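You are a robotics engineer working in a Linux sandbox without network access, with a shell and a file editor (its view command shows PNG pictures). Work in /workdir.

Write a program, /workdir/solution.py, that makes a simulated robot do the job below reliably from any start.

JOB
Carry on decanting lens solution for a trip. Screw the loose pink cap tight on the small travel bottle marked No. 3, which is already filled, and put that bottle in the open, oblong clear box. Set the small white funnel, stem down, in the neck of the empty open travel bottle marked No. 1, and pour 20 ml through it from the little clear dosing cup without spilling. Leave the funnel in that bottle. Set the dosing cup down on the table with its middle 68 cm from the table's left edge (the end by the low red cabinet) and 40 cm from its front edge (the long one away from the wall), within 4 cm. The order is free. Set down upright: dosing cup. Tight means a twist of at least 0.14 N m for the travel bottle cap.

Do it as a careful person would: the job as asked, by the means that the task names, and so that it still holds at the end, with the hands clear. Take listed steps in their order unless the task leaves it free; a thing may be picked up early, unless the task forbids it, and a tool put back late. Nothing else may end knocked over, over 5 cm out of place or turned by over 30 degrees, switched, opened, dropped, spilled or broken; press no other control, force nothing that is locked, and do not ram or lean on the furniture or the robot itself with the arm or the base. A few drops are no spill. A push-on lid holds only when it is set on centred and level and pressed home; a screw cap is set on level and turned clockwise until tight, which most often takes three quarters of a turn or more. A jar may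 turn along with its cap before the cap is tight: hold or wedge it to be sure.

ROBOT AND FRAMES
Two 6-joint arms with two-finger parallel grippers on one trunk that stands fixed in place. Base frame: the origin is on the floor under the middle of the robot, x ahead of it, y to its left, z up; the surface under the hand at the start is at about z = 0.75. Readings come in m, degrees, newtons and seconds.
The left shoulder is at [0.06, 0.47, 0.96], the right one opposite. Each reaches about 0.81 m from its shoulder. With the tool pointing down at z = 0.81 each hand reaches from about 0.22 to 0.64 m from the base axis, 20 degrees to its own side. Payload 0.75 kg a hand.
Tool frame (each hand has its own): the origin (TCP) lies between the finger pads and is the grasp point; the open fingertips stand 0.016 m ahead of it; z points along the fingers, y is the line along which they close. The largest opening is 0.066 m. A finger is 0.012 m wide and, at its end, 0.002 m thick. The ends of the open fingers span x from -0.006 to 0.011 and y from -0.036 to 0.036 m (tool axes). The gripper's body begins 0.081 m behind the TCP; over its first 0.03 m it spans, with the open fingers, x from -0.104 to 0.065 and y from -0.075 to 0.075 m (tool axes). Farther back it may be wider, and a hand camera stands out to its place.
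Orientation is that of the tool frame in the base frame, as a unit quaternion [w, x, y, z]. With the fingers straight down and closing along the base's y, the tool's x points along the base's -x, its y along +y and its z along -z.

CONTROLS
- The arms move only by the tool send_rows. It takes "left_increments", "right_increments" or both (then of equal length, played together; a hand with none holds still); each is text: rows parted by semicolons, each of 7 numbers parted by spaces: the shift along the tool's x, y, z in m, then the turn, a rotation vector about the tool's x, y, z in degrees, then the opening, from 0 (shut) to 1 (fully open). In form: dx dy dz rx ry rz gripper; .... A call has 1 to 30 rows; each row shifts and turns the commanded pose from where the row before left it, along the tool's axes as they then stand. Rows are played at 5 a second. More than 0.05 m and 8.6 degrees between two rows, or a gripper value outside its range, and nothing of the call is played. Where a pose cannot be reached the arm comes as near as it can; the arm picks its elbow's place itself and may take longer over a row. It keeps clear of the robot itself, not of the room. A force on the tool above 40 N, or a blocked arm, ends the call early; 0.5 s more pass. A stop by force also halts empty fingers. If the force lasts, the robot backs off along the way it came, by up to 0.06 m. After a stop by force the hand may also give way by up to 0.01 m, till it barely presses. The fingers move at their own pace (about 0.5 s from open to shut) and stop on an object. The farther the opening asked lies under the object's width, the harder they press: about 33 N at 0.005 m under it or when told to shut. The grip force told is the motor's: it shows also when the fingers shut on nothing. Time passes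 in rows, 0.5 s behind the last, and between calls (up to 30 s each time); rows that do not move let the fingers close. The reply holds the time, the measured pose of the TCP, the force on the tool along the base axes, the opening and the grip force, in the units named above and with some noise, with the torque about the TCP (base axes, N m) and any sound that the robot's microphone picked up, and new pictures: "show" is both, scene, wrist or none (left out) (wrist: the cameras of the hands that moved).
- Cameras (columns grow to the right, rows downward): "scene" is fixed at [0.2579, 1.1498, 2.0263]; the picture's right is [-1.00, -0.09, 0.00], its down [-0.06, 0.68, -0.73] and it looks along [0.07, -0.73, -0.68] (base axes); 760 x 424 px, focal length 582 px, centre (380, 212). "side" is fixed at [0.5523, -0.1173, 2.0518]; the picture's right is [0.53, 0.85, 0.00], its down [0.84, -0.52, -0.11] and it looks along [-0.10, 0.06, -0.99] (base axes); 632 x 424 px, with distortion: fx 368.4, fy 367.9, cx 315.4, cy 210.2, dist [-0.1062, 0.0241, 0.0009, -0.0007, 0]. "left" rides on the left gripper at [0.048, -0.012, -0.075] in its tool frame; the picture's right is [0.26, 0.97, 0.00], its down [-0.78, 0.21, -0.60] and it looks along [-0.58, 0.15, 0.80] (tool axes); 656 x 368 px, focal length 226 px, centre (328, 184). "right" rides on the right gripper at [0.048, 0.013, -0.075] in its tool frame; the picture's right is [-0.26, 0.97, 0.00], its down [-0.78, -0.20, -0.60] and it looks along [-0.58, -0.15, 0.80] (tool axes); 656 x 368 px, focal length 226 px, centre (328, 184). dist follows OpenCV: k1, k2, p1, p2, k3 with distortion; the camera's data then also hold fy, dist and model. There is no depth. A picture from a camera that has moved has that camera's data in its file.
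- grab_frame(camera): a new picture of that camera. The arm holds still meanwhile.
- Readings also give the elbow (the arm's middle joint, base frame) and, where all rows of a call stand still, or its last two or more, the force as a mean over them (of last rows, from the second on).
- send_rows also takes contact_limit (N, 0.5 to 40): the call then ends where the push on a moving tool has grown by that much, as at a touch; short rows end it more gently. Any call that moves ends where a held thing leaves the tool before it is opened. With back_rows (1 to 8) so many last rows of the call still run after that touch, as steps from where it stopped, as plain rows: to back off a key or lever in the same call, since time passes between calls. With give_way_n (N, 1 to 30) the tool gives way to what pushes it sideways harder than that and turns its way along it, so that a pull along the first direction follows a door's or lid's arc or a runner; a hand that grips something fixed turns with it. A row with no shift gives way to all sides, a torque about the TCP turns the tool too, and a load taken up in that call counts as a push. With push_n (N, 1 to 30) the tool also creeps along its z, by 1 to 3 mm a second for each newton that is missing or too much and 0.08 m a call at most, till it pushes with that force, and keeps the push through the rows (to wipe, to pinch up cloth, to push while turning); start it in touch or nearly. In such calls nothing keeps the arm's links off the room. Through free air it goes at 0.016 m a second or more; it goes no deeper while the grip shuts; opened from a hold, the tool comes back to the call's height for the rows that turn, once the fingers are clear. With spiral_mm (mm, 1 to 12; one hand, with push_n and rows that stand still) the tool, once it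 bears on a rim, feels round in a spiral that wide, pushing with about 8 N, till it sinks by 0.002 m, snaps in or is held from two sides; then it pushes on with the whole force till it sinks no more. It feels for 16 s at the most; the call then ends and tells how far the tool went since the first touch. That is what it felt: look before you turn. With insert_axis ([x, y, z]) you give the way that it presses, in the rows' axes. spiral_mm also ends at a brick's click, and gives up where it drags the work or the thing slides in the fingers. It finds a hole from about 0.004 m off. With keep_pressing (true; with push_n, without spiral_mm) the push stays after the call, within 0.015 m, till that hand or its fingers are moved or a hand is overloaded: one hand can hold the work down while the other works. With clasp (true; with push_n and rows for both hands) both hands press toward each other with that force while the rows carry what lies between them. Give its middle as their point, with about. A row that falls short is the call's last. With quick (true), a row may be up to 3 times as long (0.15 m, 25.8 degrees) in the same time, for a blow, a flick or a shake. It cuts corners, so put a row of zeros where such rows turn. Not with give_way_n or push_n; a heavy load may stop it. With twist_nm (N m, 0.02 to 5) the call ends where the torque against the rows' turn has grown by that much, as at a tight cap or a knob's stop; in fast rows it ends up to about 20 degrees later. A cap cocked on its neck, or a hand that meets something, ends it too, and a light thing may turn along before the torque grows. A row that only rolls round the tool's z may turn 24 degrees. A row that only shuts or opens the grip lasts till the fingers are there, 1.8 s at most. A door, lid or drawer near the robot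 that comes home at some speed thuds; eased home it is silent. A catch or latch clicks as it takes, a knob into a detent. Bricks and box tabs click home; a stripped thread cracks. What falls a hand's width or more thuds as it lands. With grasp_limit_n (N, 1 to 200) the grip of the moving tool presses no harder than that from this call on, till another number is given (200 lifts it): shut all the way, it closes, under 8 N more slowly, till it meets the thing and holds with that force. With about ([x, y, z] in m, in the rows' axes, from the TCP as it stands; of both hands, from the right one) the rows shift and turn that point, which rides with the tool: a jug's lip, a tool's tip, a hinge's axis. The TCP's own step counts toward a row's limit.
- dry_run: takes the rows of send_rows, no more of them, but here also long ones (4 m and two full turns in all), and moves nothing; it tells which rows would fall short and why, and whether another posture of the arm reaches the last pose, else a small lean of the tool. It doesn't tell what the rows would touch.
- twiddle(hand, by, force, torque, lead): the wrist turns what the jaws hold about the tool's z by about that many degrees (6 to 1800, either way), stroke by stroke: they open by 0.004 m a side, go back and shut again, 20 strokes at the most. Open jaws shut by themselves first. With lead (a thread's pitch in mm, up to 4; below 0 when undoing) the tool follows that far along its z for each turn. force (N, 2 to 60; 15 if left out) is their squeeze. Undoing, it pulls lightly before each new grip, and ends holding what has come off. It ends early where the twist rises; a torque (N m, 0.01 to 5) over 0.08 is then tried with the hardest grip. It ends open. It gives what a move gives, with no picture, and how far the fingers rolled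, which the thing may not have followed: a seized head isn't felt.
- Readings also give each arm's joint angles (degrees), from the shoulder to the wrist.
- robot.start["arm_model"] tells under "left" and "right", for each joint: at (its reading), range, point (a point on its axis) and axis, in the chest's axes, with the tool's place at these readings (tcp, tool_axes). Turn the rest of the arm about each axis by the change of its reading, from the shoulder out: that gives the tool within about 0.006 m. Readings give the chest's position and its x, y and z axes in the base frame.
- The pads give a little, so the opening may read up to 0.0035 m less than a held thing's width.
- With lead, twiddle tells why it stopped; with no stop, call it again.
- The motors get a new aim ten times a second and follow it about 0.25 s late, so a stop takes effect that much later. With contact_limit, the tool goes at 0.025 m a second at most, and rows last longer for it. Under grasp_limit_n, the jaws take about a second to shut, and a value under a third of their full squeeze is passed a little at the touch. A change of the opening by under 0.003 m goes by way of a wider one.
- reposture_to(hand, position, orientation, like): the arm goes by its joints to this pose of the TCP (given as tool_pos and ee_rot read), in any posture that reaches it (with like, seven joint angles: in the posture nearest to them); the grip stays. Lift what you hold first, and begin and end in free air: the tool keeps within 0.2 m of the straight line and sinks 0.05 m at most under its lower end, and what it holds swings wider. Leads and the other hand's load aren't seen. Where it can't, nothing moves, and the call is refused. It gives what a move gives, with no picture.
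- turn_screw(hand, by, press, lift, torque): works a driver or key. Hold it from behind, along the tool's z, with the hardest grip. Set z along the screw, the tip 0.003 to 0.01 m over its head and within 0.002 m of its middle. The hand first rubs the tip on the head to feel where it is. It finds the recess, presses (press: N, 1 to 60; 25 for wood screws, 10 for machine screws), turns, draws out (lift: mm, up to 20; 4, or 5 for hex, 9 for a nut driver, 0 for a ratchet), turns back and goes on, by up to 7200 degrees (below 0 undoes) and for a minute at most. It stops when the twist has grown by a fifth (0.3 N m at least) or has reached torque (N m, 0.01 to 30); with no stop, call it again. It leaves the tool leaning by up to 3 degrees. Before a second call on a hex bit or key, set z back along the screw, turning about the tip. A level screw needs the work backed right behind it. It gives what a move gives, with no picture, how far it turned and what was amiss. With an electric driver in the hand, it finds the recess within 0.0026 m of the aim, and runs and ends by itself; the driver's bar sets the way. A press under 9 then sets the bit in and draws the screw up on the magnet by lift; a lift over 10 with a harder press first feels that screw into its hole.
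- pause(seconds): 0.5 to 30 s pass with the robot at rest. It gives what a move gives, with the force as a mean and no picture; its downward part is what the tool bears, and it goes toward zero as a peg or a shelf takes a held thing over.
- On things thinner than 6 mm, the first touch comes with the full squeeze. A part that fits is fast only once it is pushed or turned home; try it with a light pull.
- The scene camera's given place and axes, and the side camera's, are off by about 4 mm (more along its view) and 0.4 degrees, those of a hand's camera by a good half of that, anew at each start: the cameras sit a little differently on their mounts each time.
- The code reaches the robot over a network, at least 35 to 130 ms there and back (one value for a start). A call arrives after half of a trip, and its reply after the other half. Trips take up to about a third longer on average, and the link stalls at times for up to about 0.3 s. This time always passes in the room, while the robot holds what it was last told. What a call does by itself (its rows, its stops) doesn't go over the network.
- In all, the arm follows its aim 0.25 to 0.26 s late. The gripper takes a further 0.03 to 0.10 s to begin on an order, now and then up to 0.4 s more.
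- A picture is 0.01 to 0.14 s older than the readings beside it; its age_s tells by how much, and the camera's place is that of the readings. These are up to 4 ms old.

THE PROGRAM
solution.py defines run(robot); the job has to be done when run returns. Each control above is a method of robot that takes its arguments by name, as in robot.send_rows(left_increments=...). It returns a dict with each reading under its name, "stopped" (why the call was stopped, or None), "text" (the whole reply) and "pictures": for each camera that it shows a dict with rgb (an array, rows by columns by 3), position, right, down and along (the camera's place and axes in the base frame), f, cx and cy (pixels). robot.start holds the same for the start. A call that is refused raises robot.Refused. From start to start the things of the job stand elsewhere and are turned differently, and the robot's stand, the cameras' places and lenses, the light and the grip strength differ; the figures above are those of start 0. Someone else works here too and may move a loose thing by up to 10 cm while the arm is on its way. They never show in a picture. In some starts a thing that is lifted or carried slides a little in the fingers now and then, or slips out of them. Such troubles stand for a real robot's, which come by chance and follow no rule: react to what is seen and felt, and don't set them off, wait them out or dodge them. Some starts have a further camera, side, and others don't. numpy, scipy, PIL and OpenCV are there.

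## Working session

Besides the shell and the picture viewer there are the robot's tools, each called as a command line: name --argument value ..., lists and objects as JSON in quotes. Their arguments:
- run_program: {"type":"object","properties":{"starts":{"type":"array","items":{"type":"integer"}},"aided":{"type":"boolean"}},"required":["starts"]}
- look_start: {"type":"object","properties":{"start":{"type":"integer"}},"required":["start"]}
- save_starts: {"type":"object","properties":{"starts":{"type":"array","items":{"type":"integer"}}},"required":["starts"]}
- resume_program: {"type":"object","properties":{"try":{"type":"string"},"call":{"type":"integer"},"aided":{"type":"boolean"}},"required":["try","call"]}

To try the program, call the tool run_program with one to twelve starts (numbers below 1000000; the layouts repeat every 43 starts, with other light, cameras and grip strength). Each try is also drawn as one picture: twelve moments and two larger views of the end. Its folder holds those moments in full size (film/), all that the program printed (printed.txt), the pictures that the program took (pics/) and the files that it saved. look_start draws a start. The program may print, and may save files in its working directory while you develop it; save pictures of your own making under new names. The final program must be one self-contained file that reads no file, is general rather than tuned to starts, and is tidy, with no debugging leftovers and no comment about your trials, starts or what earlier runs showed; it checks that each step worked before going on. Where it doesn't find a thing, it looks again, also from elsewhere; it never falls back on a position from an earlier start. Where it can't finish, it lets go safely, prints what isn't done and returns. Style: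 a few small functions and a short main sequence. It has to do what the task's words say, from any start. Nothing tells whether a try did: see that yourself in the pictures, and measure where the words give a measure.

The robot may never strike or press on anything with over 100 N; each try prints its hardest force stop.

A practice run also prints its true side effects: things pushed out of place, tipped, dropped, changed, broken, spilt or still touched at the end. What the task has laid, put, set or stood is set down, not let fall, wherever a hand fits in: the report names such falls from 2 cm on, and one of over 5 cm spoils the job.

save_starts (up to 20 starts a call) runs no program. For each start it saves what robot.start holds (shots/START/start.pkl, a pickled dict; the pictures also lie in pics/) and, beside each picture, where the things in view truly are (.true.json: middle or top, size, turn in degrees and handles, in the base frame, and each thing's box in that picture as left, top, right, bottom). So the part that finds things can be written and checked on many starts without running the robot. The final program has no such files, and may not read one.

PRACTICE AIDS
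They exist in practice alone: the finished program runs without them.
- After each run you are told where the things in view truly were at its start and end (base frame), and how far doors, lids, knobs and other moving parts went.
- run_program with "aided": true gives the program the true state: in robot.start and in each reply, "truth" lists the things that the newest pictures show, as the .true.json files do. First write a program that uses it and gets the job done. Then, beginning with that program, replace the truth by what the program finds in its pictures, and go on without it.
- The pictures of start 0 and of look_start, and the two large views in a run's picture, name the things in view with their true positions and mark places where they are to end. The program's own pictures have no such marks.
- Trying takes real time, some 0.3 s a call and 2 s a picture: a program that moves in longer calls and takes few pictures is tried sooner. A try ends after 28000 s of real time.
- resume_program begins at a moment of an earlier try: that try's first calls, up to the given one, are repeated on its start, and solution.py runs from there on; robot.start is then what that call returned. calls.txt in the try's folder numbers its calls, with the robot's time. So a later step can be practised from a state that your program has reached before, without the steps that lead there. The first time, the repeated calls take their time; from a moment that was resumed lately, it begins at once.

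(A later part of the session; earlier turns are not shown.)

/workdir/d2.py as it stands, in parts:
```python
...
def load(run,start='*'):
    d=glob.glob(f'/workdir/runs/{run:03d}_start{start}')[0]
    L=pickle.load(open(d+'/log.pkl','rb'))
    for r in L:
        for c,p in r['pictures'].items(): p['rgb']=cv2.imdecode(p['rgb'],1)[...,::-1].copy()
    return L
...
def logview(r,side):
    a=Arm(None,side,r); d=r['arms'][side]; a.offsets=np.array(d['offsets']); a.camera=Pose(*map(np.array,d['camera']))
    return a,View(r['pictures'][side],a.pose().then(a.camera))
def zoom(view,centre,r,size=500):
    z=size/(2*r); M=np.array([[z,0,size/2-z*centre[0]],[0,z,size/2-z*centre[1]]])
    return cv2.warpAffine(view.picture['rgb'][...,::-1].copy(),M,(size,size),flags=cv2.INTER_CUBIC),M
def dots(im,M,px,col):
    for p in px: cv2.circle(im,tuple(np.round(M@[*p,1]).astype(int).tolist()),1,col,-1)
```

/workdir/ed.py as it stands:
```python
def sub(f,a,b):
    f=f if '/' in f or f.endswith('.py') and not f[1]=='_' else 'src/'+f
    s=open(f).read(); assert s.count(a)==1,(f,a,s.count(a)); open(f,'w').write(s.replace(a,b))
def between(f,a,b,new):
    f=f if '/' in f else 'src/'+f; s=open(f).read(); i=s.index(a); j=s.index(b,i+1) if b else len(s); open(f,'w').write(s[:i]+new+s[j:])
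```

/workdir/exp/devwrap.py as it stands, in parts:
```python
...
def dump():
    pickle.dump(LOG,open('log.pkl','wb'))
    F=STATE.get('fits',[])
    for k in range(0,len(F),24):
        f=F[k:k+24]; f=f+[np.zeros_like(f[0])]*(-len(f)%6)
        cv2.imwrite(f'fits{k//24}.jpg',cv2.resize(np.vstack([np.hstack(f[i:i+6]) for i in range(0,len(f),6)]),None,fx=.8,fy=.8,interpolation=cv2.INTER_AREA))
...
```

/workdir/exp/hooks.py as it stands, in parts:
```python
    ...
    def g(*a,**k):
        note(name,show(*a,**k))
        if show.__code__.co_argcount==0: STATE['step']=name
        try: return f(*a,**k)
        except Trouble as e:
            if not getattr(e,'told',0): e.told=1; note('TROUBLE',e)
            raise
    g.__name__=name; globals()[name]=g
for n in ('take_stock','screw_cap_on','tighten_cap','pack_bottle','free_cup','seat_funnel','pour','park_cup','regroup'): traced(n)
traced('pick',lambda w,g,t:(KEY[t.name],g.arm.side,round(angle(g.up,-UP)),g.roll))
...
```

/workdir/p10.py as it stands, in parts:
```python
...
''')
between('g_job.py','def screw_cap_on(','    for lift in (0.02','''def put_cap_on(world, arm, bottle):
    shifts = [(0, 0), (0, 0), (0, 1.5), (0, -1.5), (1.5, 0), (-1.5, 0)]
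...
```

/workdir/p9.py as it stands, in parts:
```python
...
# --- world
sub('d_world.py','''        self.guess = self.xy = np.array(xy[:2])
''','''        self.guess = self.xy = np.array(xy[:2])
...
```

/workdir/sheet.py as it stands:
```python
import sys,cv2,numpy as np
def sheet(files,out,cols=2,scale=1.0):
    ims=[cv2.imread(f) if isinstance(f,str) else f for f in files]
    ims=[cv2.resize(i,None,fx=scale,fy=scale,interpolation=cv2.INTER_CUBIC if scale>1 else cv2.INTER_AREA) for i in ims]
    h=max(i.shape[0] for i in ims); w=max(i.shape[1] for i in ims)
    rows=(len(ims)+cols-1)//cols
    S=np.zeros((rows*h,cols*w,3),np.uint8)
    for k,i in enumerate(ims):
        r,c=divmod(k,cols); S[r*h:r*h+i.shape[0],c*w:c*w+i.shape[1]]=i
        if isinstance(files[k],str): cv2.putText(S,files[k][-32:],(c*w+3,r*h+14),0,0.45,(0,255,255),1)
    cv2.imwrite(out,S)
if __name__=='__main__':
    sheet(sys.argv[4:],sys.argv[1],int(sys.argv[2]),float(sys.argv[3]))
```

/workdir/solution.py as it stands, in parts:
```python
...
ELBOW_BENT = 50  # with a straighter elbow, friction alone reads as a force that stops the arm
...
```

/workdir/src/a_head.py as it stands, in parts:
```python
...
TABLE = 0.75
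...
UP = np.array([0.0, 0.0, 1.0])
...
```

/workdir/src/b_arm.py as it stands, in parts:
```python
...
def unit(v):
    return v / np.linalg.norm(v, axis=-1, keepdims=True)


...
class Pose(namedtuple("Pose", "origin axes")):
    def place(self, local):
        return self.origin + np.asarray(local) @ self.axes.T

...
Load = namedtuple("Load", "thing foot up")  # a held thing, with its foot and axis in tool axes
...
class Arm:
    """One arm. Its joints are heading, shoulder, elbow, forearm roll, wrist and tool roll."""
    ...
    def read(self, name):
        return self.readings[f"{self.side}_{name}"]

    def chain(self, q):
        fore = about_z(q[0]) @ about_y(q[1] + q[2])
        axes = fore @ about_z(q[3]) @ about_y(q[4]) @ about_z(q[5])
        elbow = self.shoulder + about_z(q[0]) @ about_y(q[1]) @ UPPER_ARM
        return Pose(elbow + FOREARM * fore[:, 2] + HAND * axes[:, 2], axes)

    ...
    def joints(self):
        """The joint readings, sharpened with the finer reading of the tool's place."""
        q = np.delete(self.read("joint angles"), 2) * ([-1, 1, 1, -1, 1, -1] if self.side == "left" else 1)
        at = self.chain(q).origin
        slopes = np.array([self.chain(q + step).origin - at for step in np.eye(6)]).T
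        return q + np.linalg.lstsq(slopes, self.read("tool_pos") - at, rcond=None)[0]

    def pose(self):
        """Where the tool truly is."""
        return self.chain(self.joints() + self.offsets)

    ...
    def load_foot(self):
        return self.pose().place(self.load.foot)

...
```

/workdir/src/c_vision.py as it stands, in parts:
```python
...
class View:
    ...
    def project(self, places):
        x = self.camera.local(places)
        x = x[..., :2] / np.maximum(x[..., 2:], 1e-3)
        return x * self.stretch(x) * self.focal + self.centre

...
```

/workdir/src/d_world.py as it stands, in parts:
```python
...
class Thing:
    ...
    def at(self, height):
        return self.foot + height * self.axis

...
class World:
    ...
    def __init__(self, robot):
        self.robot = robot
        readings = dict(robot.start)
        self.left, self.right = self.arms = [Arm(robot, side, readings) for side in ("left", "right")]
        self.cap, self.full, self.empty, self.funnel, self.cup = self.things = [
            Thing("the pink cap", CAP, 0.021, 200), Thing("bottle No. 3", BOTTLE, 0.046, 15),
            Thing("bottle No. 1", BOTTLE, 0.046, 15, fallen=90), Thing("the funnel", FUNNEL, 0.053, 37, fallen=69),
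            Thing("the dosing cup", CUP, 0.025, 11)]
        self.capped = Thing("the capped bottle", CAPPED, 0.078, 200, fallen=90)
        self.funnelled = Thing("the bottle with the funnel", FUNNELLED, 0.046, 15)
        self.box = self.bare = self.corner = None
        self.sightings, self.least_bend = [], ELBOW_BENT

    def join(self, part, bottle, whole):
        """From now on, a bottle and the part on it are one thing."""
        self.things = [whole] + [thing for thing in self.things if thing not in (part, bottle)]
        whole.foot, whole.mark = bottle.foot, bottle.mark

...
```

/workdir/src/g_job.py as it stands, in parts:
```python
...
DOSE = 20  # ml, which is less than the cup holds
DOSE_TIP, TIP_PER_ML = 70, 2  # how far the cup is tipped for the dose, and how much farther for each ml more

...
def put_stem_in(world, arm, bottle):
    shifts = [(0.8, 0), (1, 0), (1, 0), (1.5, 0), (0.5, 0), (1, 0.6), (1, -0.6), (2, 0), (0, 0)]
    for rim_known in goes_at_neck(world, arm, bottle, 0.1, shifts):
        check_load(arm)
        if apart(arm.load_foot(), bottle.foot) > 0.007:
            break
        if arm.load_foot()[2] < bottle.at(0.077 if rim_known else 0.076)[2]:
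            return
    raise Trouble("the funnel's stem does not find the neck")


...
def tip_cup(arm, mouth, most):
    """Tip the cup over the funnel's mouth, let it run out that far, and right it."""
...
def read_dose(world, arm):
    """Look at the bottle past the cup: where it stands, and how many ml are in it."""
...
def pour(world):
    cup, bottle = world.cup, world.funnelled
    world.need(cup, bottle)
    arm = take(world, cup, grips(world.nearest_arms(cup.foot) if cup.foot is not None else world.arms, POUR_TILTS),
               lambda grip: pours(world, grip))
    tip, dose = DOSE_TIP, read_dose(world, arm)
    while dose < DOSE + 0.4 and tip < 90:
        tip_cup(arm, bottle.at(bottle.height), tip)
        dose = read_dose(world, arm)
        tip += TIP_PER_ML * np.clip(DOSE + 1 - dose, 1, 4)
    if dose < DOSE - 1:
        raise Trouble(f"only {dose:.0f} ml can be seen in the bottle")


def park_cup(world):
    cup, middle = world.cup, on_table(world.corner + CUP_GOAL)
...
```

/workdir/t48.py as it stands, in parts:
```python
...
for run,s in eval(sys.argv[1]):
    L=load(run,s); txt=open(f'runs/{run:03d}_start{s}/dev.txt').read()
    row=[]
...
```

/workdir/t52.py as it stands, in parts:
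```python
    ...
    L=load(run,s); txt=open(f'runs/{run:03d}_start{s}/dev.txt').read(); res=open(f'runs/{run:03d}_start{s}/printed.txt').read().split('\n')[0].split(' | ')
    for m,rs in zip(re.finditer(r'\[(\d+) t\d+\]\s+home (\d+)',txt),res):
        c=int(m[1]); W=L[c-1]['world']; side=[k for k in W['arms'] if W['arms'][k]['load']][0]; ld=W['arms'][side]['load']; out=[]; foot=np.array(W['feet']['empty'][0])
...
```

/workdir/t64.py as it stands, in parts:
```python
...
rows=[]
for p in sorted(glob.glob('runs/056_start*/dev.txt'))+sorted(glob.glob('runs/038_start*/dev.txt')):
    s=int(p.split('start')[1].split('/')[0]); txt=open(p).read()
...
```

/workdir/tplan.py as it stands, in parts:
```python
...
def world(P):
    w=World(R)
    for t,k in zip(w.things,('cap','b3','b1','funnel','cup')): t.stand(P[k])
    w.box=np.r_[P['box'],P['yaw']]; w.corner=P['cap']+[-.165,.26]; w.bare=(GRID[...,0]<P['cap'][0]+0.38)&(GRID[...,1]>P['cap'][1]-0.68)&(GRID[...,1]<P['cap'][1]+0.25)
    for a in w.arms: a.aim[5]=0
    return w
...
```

```bash
cd /workdir && cat > t67.py <<'EOF'
from d2 import *
import re
def arm_at(r,side):
    a=Arm.__new__(Arm); a.side=side; a.readings=r; a.shoulder=np.array([0.06, 0.47 if side == "left" else -0.47, 0.96]); a.offsets=np.array(r['arms'][side]['offsets']); a.aim=np.array(r['arms'][side]['aim']); return a
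run,s=map(int,sys.argv[1:3])
L=load(run,s); txt=open(f'runs/{run:03d}_start{s}/dev.txt').read(); txt=txt[txt.index('seat_funnel'):]
ims=[]
for m in re.finditer(r'\[(\d+) t\d+\]\s+home (\d+)',txt):
    c=int(m[1]); W=L[c-1]['world']; side=[k for k in W['arms'] if W['arms'][k]['load']][0]; ld=W['arms'][side]['load']; foot=np.array(W['feet']['empty'][0]); out=[]
    for k in (c-1,c):
        a=arm_at(L[k],side); a.load=Load(None,np.array(ld[1]),np.array(ld[2])); x=unit(a.pose().axes[:,0]*[1,1,0]); d=a.load_foot()-foot
        sl=a.chain(a.joints()+a.offsets+[0,.1,0,0,0,0]).place(ld[1])-a.load_foot(); p=d+sl*(0.079-d[2])/sl[2]
        out.append('z%.1f r%4.1f s%4.1f'%(d[2]*1e3,p@x*1e3,p@np.cross(UP,x)*1e3))
    print(c,side[0],'foot z%4.1f'%((foot[2]-TABLE)*1e3),' | '.join(out),np.round(a.joints()))
    r=L[c+1]; a,v=logview(r,side); tip=a.pose().place(ld[1]); neck=foot+0.079*UP; t=np.linspace(0,6.28,12)[:,None]; ring=np.hstack([np.cos(t),np.sin(t),0*t])
    im,M=zoom(v,v.project(neck[None])[0],20,260); dots(im,M,v.project(neck+0.0093*ring),(0,255,0)); dots(im,M,v.project(tip+0.0049*ring),(0,0,255))
    cv2.putText(im,f'{c} z{(tip[2]-neck[2])*1e3:.0f}',(3,14),0,0.5,(255,255,255),1); ims.append(im)
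ims+=[np.zeros_like(ims[0])]*(-len(ims)%6)
cv2.imwrite('o.jpg',np.vstack([np.hstack(ims[i:i+6]) for i in range(0,len(ims),6)]),[1,92])
EOF
python3 t67.py 63 31 | head -20; python3 t67.py 63 32 | head -20
```

```text
262 r foot z 0.7 z81.1 r 1.4 s 0.5 | z77.7 r 2.0 s 0.7 [ 62.   6. 122.   0.  27.   1.]
300 r foot z-0.5 z81.9 r 0.7 s-0.0 | z79.4 r 1.9 s 0.6 [ 62.   6. 122.  -0.  27.   2.]
334 r foot z-0.2 z83.1 r 0.7 s-0.1 | z75.3 r-0.0 s 1.2 [ 62.   7. 122.   1.  27.   1.]
418 r foot z 0.6 z83.0 r 0.7 s 0.0 | z77.7 r 0.8 s 1.3 [ 62.   7. 121.  -1.  29. -13.]
440 r foot z-0.5 z83.5 r 0.8 s 0.1 | z72.8 r 0.8 s 1.0 [ 62.   8. 122.  -1.  27. -14.]
239 l foot z 1.0 z82.9 r 0.9 s-0.1 | z78.8 r 0.5 s-0.2 [-64.  38.  70.  -0.  49.  -4.]
263 l foot z 0.8 z87.4 r 0.6 s 0.1 | z78.9 r 1.4 s 0.4 [-64.  38.  69.  -0.  50.  -5.]
292 l foot z 0.8 z85.7 r 0.7 s 0.1 | z78.6 r 2.8 s 0.3 [-64.  38.  69.  -0.  50.  -5.]
301 l foot z 0.8 z87.3 r 1.2 s-0.1 | z78.6 r 2.4 s-0.3 [-64.  38.  70.   0.  49.  -5.]
343 l foot z 0.8 z82.6 r 0.3 s-0.2 | z78.4 r 0.9 s-0.4 [-64.  38.  69.  -0.  49.  -5.]
365 l foot z 0.8 z85.3 r 0.7 s 0.9 | z78.4 r 0.7 s 1.2 [-64.  38.  70.   0.  49.  -5.]
382 l foot z 0.8 z82.4 r 0.8 s-0.6 | z78.1 r 0.8 s-0.2 [-64.  38.  70.   0.  49.  -5.]
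428 l foot z 0.8 z84.8 r 1.8 s 0.7 | z78.2 r 2.2 s 0.5 [-64.  38.  70.   0.  49.  -4.]
472 l foot z 0.8 z80.0 r-0.3 s-0.1 | z78.2 r 0.4 s-0.4 [-64.  38.  70.  -0.  49.  -4.]
535 l foot z 0.5 z84.4 r 0.5 s 0.5 | z78.1 r 0.3 s 0.2 [-64.  39.  69.   0.  50.  -4.]
562 l foot z-0.4 z85.9 r 0.9 s-0.0 | z79.4 r 0.3 s 0.3 [-64.  38.  70.  -0.  48.  -4.]
600 l foot z-0.2 z79.3 r 1.1 s 0.2 | z78.9 r 0.8 s 0.1 [-64.  38.  70.  -0.  48.  -4.]
635 l foot z-0.2 z81.6 r 1.5 s-0.2 | z79.0 r 1.7 s-0.1 [-64.  38.  70.   0.  48.  -4.]
681 l foot z-0.2 z81.8 r 0.1 s 1.0 | z78.8 r 0.0 s 1.4 [-64.  38.  70.   0.  48.  -5.]
703 l foot z-0.2 z83.9 r 1.0 s 0.9 | z79.0 r 0.2 s 1.7 [-64.  38.  70.   0.  47.  -5.]
732 l foot z-0.2 z85.2 r 1.0 s-0.8 | z78.7 r 0.1 s-0.4 [-64.  38.  71.   0.  47.  -4.]
765 l foot z-0.2 z83.3 r 1.9 s 0.3 | z78.8 r 1.8 s 0.1 [-64.  38.  71.  -0.  47.  -4.]
800 l foot z-0.2 z82.5 r 0.1 s-0.2 | z71.3 r-0.0 s 0.6 [-64.  39.  70.  -0.  48.  -4.]
```

View /workdir/o.jpg

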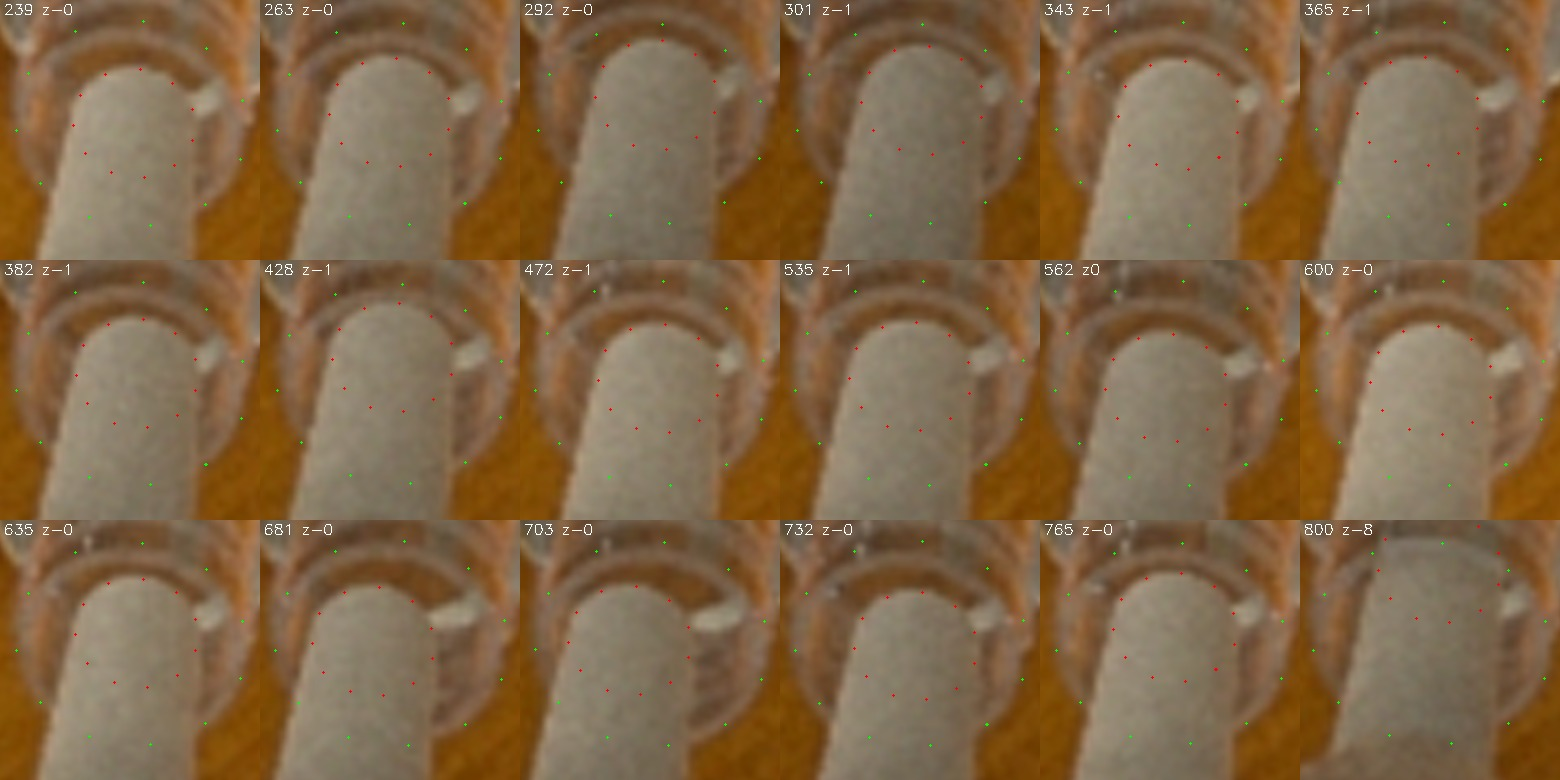

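```bash
cd /workdir && cat > t68.py <<'EOF'
from d2 import *
import re
def arm_at(r,side):
    a=Arm.__new__(Arm); a.side=side; a.readings=r; a.shoulder=np.array([0.06, 0.47 if side == "left" else -0.47, 0.96]); a.offsets=np.array(r['arms'][side]['offsets']); a.aim=np.array(r['arms'][side]['aim']); return a
D={}
for p in sorted(glob.glob('runs/056_start*/dev.txt'))+sorted(glob.glob('runs/06[3-9]_start*/dev.txt'))+sorted(glob.glob('runs/07*_start*/dev.txt')):
    txt=open(p).read()
    if 'seat_funnel' not in txt: continue
    L=pickle.load(open(p.replace('dev.txt','log.pkl'),'rb')); txt=txt[txt.index('seat_funnel'):]; G=[]; rims=[]
    for m in re.finditer(r'\[(\d+) t\d+\]\s+home (\d+)',txt):
        c=int(m[1]); W=L[c-1]['world']; side=[k for k in W['arms'] if W['arms'][k]['load']][0]; ld=W['arms'][side]['load']; foot=np.array(W['feet']['empty'][0]); out=[]
        for k in (c-1,c):
            a=arm_at(L[k],side); a.load=Load(None,np.array(ld[1]),np.array(ld[2])); x=unit(a.pose().axes[:,0]*[1,1,0]); d=a.load_foot()-foot
            sl=a.chain(a.joints()+a.offsets+[0,.1,0,0,0,0]).place(ld[1])-a.load_foot(); q=d+sl*(0.079-d[2])/sl[2]
            out+=[d[2]*1e3,q@x*1e3,q@np.cross(UP,x)*1e3]
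        G.append(out+[foot[2]*1e3-750])
    G=np.array(G); D[p[5:-8]]=(side,a.joints(),G)
    print(p[5:-8],side[0],'q2 %d q5 %d'%(a.joints()[2],a.joints()[5]),' '.join('(%.1f %.1f|%.1f %.1f z%.1f)%s'%(g[1],g[2],g[4],g[5],g[3]-79,'*' if g[3]<76.5 else '') for g in G[-7:]),len(G))
pickle.dump(D,open('goes.pkl','wb'))
EOF
python3 t68.py | cut -c1-260 | head -30
```

```text
056_start18 r q2 87 q5 2 (0.8 -0.1|0.6 -0.4 z-0.9) (0.8 -0.1|0.6 -0.5 z-0.2) (0.9 0.2|0.5 -0.1 z-0.4) (1.6 -0.1|1.5 0.0 z-0.1) (0.1 0.2|0.2 0.7 z-6.5)* 5
056_start19 r q2 105 q5 13 (0.5 -0.1|0.5 0.2 z-0.8) (1.1 0.0|1.5 -0.3 z-6.2)* 2
056_start20 l q2 90 q5 1 (0.9 0.0|0.9 -0.4 z-5.1)* 1
056_start21 r q2 109 q5 7 (0.8 0.2|0.6 -0.3 z-0.7) (1.0 -0.9|1.0 -0.7 z-0.0) (0.8 -0.1|1.0 0.2 z-0.2) (1.3 0.1|1.3 -0.1 z0.0) (0.2 0.1|-0.3 -0.1 z-4.7)* 5
056_start22 l q2 91 q5 16 (0.6 0.2|0.1 0.1 z-5.3)* 1
056_start24 l q2 69 q5 80 (0.7 -0.2|0.1 -0.6 z3.1) (1.2 -0.2|0.4 -0.5 z0.4) (1.1 -0.3|0.2 0.3 z-6.1)* 3
056_start25 l q2 75 q5 0 (1.1 -0.2|1.6 -0.4 z0.0) (1.2 0.1|1.5 0.3 z-1.0) (0.4 -0.1|0.6 0.6 z-0.2) (-0.5 1.2|0.6 1.1 z-0.3) (0.8 -0.8|1.8 -0.7 z-0.4) (2.0 -0.1|1.2 -0.5 z-0.4) (0.2 -0.2|0.4 -0.4 z-4.7)* 9
056_start26 l q2 67 q5 5 (0.7 -0.3|0.9 -0.8 z-0.3) (0.7 0.2|2.3 -0.0 z-6.4)* 2
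056_start27 l q2 67 q5 5  0
056_start28 l q2 72 q5 -3 (0.4 -0.2|0.9 0.0 z-6.3)* 1
056_start29 l q2 102 q5 0 (0.9 -0.2|0.9 -0.0 z-0.6) (0.7 0.0|0.8 -0.2 z-4.2)* 2
056_start30 r q2 107 q5 -8 (1.7 0.0|2.4 0.4 z-0.6) (-0.2 -0.1|0.7 0.8 z-0.7) (0.6 -0.1|0.6 0.2 z-0.6) (0.9 0.0|0.2 0.3 z-0.2) (0.8 -0.0|0.8 0.3 z-0.3) (1.3 -0.0|1.1 0.2 z-0.2) (-0.1 0.3|-0.2 1.0 z-4.4)* 14
063_start12 l q2 76 q5 6 (0.5 0.1|0.8 -0.2 z-0.7) (0.8 -0.2|0.5 -0.3 z-5.5)* 2
063_start14 l q2 108 q5 4 (0.5 0.1|0.7 0.5 z-5.6)* 1
063_start16 r q2 82 q5 -79 (0.5 0.3|0.9 -0.1 z-0.5) (0.8 -0.0|0.5 1.6 z0.3) (1.1 0.1|0.9 0.6 z0.1) (1.3 0.2|1.5 0.6 z0.3) (0.5 -0.0|0.7 -0.0 z-5.6)* 5
063_start22 l q2 92 q5 12 (0.6 0.1|0.9 -0.4 z-1.3) (0.8 -0.2|0.2 -0.8 z-0.0) (1.0 -0.2|-0.1 -0.3 z0.1) (1.3 0.2|0.9 0.1 z0.1) (0.6 0.0|0.9 -0.1 z-6.1)* 5
063_start26 r q2 67 q5 -5 (0.9 -0.3|1.0 -0.0 z-2.1) (0.8 0.1|1.2 1.4 z-8.2)* 2
063_start27 r q2 117 q5 0 (0.6 -0.0|0.7 -0.5 z-5.2)* 1
063_start28 l q2 70 q5 -5 (0.9 -0.0|1.1 -1.0 z0.4) (1.1 0.2|1.6 0.8 z-0.4) (1.1 0.1|2.2 0.1 z-0.3) (0.8 -0.6|1.3 -1.3 z-0.6) (0.3 0.2|0.0 1.0 z-0.3) (0.6 0.8|0.8 0.4 z-0.8) 6
063_start31 r q2 121 q5 -13 (1.4 0.5|2.0 0.7 z-1.3) (0.7 -0.0|1.9 0.6 z0.4) (0.7 -0.1|-0.0 1.2 z-3.7)* (0.7 0.0|0.8 1.3 z-1.3) (0.8 0.1|0.8 1.0 z-6.2)* 5
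063_start32 l q2 69 q5 -4 (1.1 0.2|0.8 0.1 z-0.1) (1.5 -0.2|1.7 -0.1 z-0.0) (0.1 1.0|0.0 1.4 z-0.2) (1.0 0.9|0.2 1.7 z-0.0) (1.0 -0.8|0.1 -0.4 z-0.3) (1.9 0.3|1.8 0.1 z-0.2) (0.1 -0.2|-0.0 0.6 z-7.7)* 18
063_start4 l q2 111 q5 1 (0.7 -0.1|-0.6 -0.7 z1.9) (0.9 0.2|1.1 0.1 z-3.9)* 2
063_start5 r q2 133 q5 0 (0.7 -0.1|1.1 -0.6 z-5.6)* 1
063_start6 r q2 95 q5 0 (0.8 0.1|1.0 0.0 z-4.9)* 1
```

```bash
cd /workdir && grep -n "seat_funnel" -A60 runs/063_start28/dev.txt | grep -B9 -A3 " pour" | cut -c1-170; echo; grep -n "TROUBLE" -B12 -A14 runs/063_start31/dev.txt | cut -c1-170; cat > t69.py <<'EOF'
import pickle,numpy as np
from scipy.optimize import minimize
from scipy.special import expit
D=pickle.load(open('goes.pkl','rb'))
g=np.mgrid[-3:4:.1,-3:3:.1].reshape(2,-1).T
def lik(x,ret=False):
    mu,sd,rho,w,k=x[:2],np.exp(x[2:4]),x[4],np.exp(x[5]),expit(x[6]); pri=np.exp(-0.5*(((g-mu)/sd)**2).sum(1)); pri/=pri.sum(); ll=0
    for n,(side,q,G) in D.items():
        post=pri.copy()
        for i,r in enumerate(G):
            p=0.01+0.98*k*expit((rho-np.linalg.norm(g-r[1:3],axis=1))/w); ok=r[3]<76.5 or (i==len(G)-1)
            post=post*(p if ok else 1-p)
        ll+=np.log(post.sum())
    return -ll+0.5*((x[2:4]-np.log(.5))**2).sum()/.7**2+0.5*(x[5]-np.log(.2))**2/.5**2+.5*(x[4]-.8)**2/.3**2+.5*(x[6]-1.5)**2/1.5**2
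r=minimize(lik,[.5,.2,-.7,-.7,.8,-1.6,1.5],method='Nelder-Mead',options=dict(maxfev=1500)); x=r.x
print(r.fun,'mu',x[:2],'sd',np.exp(x[2:4]),'rho',x[4],'w',np.exp(x[5]),'k',expit(x[6]))
mu,sd,rho,w,k=x[:2],np.exp(x[2:4])*1.2,x[4],np.exp(x[5]),expit(x[6]); post=np.exp(-0.5*(((g-mu)/sd)**2).sum(1)); post/=post.sum()
C=np.mgrid[-2:3:.2,-2:2.1:.2].reshape(2,-1).T; P=k*expit((rho-np.linalg.norm(g-C[:,None],axis=2))/np.hypot(w,.12))
for i in range(14):
    j=(P@post).argmax(); post=post*(1-P[j]); print(np.round(C[j],1),round(post.sum(),3),end='; ')
EOF
python3 t69.py
```

```text
70-[367 t664]   load l funnel 0.8 foot [24.6  0.4 49.6] up [ 0.  -0.2 -0. ] gap 0.0449 true tilt 0 err [-3  4  1] z 107 
71-[367 t664]   sees l b1 True [0.77] moved [ 0.2 -0.6 -0.3] err (array([-2,  3]), 0)
72-[407 t707]   home 40 calls, miss [-0.5 -0.9  0.2] aimed [ 0.5 -1.2  6. ]
73-[408 t708]   load l funnel 0.74 foot [24.2  0.4 49.7] up [ 0.   0.4 -0. ] gap 0.0449 true tilt 2 err [-4  2  0] z 80 
74-[411 t712]   load l funnel 0.77 foot [23.5  0.2 50.1] up [-0.2  0.8  0.1] gap 0.0449 true tilt 0 err [-3  3  1] z 100 
75-[411 t712]   sees l b1 True [0.73] moved [ 0.   0.4 -0.6] err (array([-3,  2]), 0)
76-[424 t726]   home 13 calls, miss [ 0.2  0.1 -0.3] aimed [ 0.8 -1.5  6.6]
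77-[425 t727]   load l funnel 0.63 foot [22.2  0.4 51.3] up [ 0.1  1.2 -0. ] gap 0.0449 true tilt 3 err [-2  1 -1] z 69 
78-[431 t736]   sees l b1 True [0.71] moved [ 2.5 -2.3  2. ] err (array([0, 0]), 0)
79-[431 t736] pour 
80-[431 t736] pick ('cup', 'right', 55, None)
81-[431 t736] close_in ('right', array([-0.82,  0.  , -0.57]), None)
82-[435 t746]   sees r cup True [0.84] moved [ 0.4 -0.6 -0.1] err (array([2, 4]), 0)

54-[220 t523]   load r funnel 0.7 foot [26.3 -0.3 51.4] up [ 0.1  0.2 -0. ] gap 0.0451 true tilt 1 err [3 1 0] z 101 
55-[220 t523]   sees r b1 True [0.74] moved [ 0.1 -0.4  0.6] err (array([2, 1]), 0)
56-[262 t566]   home 42 calls, miss [-0.1 -1.7 -0.8] aimed [ 0.5 -0.1  2.6]
57-[263 t567]   load r funnel 0.6 foot [26.1 -0.3 51.4] up [-0.1  0.2  0. ] gap 0.0451 true tilt 1 err [ 3  1 -2] z 78 
58-[265 t570]   load r funnel 0.69 foot [26.2 -0.3 51.3] up [ 0.1  0.  -0. ] gap 0.0451 true tilt 0 err [3 2 0] z 99 
59-[265 t570]   sees r b1 True [0.64] moved [ 0.4  1.6 -2.2] err (array([2, 2]), 0)
60-[300 t606]   home 35 calls, miss [ 0.1 -1.   0.9] aimed [0.5 1.1 3.4]
61-[301 t607]   load r funnel 0.62 foot [26.1 -0.2 51.3] up [ 0.   0.1 -0. ] gap 0.0451 true tilt 1 err [3 2 0] z 79 
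62-[303 t610]   load r funnel 0.67 foot [26.2 -0.2 51.3] up [-0.  -0.1  0. ] gap 0.0451 true tilt 0 err [2 2 0] z 98 
63-[303 t610]   sees r b1 True [0.69] moved [-0.6 -1.1  1.2] err (array([1, 1]), 0)
64-[334 t642]   home 31 calls, miss [ 0.9 -0.7 -3.2] aimed [0.6 1.4 4.6]
65-[335 t643]   load r funnel 0.71 foot [34.7  0.1 43.2] up [  0.2 -12.2  -0.1] gap 0.0451 true tilt 13 err [2 2 0] z 79 
66:[335 t643] TROUBLE the funnel's stem does not find the neck
67-[335 t643] regroup 
68-[339 t651]   load r funnel 0.62 foot [34.8  0.  43.2] up [-0.3  0.3  0.2] gap 0.0451 true tilt 2 err [3 1 1] z 129 
69-[339 t651]   sees r b1 True [0.62] moved [-0.1  0.3  0.9] err (array([2, 2]), 0)
70-[342 t658]   load r funnel 0.62 foot [34.8  0.1 43. ] up [ 0.2 -0.4 -0.2] gap 0.0451 true tilt 1 err [5 0 2] z 126 
71-[342 t658]   sees r cup True [0.79] moved [0.3 0.6 0.3] err (array([5, 2]), 0)
72-[342 t658]   box r False False
73-[346 t669]   box l True (array([0, 4]), 0)
74-[346 t669] find_missing []
75-[346 t669] seat_funnel 
76-[346 t669] set_down ('right', [355, 10, 750])
77-[352 t686]   load r funnel 0.63 foot [34.6  0.1 43.4] up [ 0.   0.1 -0. ] gap 0.0448 true tilt 1 err [ 3  1 -2] z 23 
78-[360 t699]   sees r funnel True [0.82] moved [ 0.7 -1.8 -0.2] err (array([1, 0]), 0)
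79-[360 t699] pick ('funnel', 'right', 25, None)
80-[360 t699] close_in ('right', array([-0.42,  0.  , -0.91]), None)
44.468418996910366 mu [0.25836497 0.24387834] sd [0.35931014 0.27426861] rho 0.6964356924052977 w 0.16723942814732812 k 0.725281806895041
[0.2 0.2] 0.494; [0.2 0.2] 0.271; [0.4 0.2] 0.164; [0.2 0.4] 0.108; [0.6 0.2] 0.077; [-0.4  0.2] 0.053; [0.8 0.2] 0.039; [-0.4  0.2] 0.029; [0.8 0.4] 0.022; [-0.4  0.4] 0.017; [1.  0.2] 0.013; [ 0.  -0.2] 0.01; [0.2 0.8] 0.008; [1. 0.] 0.007; 
```

```bash
cd /workdir && python3 - <<'EOF'
from ed import *
sub('g_job.py',"    shifts = [(0.8, 0), (1, 0), (1, 0), (1.5, 0), (0.5, 0), (1, 0.6), (1, -0.6), (2, 0), (0, 0)]\n",
 "    shifts = [(0.4, 0.2), (0.4, 0.2), (0.8, 0.2), (0, 0.3), (1, 0), (0.4, 0.7), (-0.3, 0), (0.4, -0.4), (1.3, 0.3), (-0.3, 0.8)]\n")
sub('g_job.py',"DOSE_TIP, TIP_PER_ML = 70, 2","DOSE_TIP, TIP_PER_ML = 69, 2")
between('g_job.py',"    tip, dose = DOSE_TIP","    if dose < DOSE - 1",'''    dose = read_dose(world, arm)
    while not world.tip or dose < DOSE + 0.4 and world.tip < 86:
        tip = world.tip + TIP_PER_ML * np.clip(DOSE + 1 - dose, 1, 4) if world.tip else DOSE_TIP
        tip_cup(arm, bottle.at(bottle.height), tip)
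        world.tip = tip
        dose = read_dose(world, arm)
''')
sub('d_world.py',"        self.sightings, self.least_bend = [], ELBOW_BENT\n","        self.sightings, self.least_bend = [], ELBOW_BENT\n        self.tip = 0  # how far the cup has been tipped out\n")
EOF
python3 build.py common hooks && python3 -c "import ast;ast.parse(open('solution.py').read())"
```

```text
1658 lines
```

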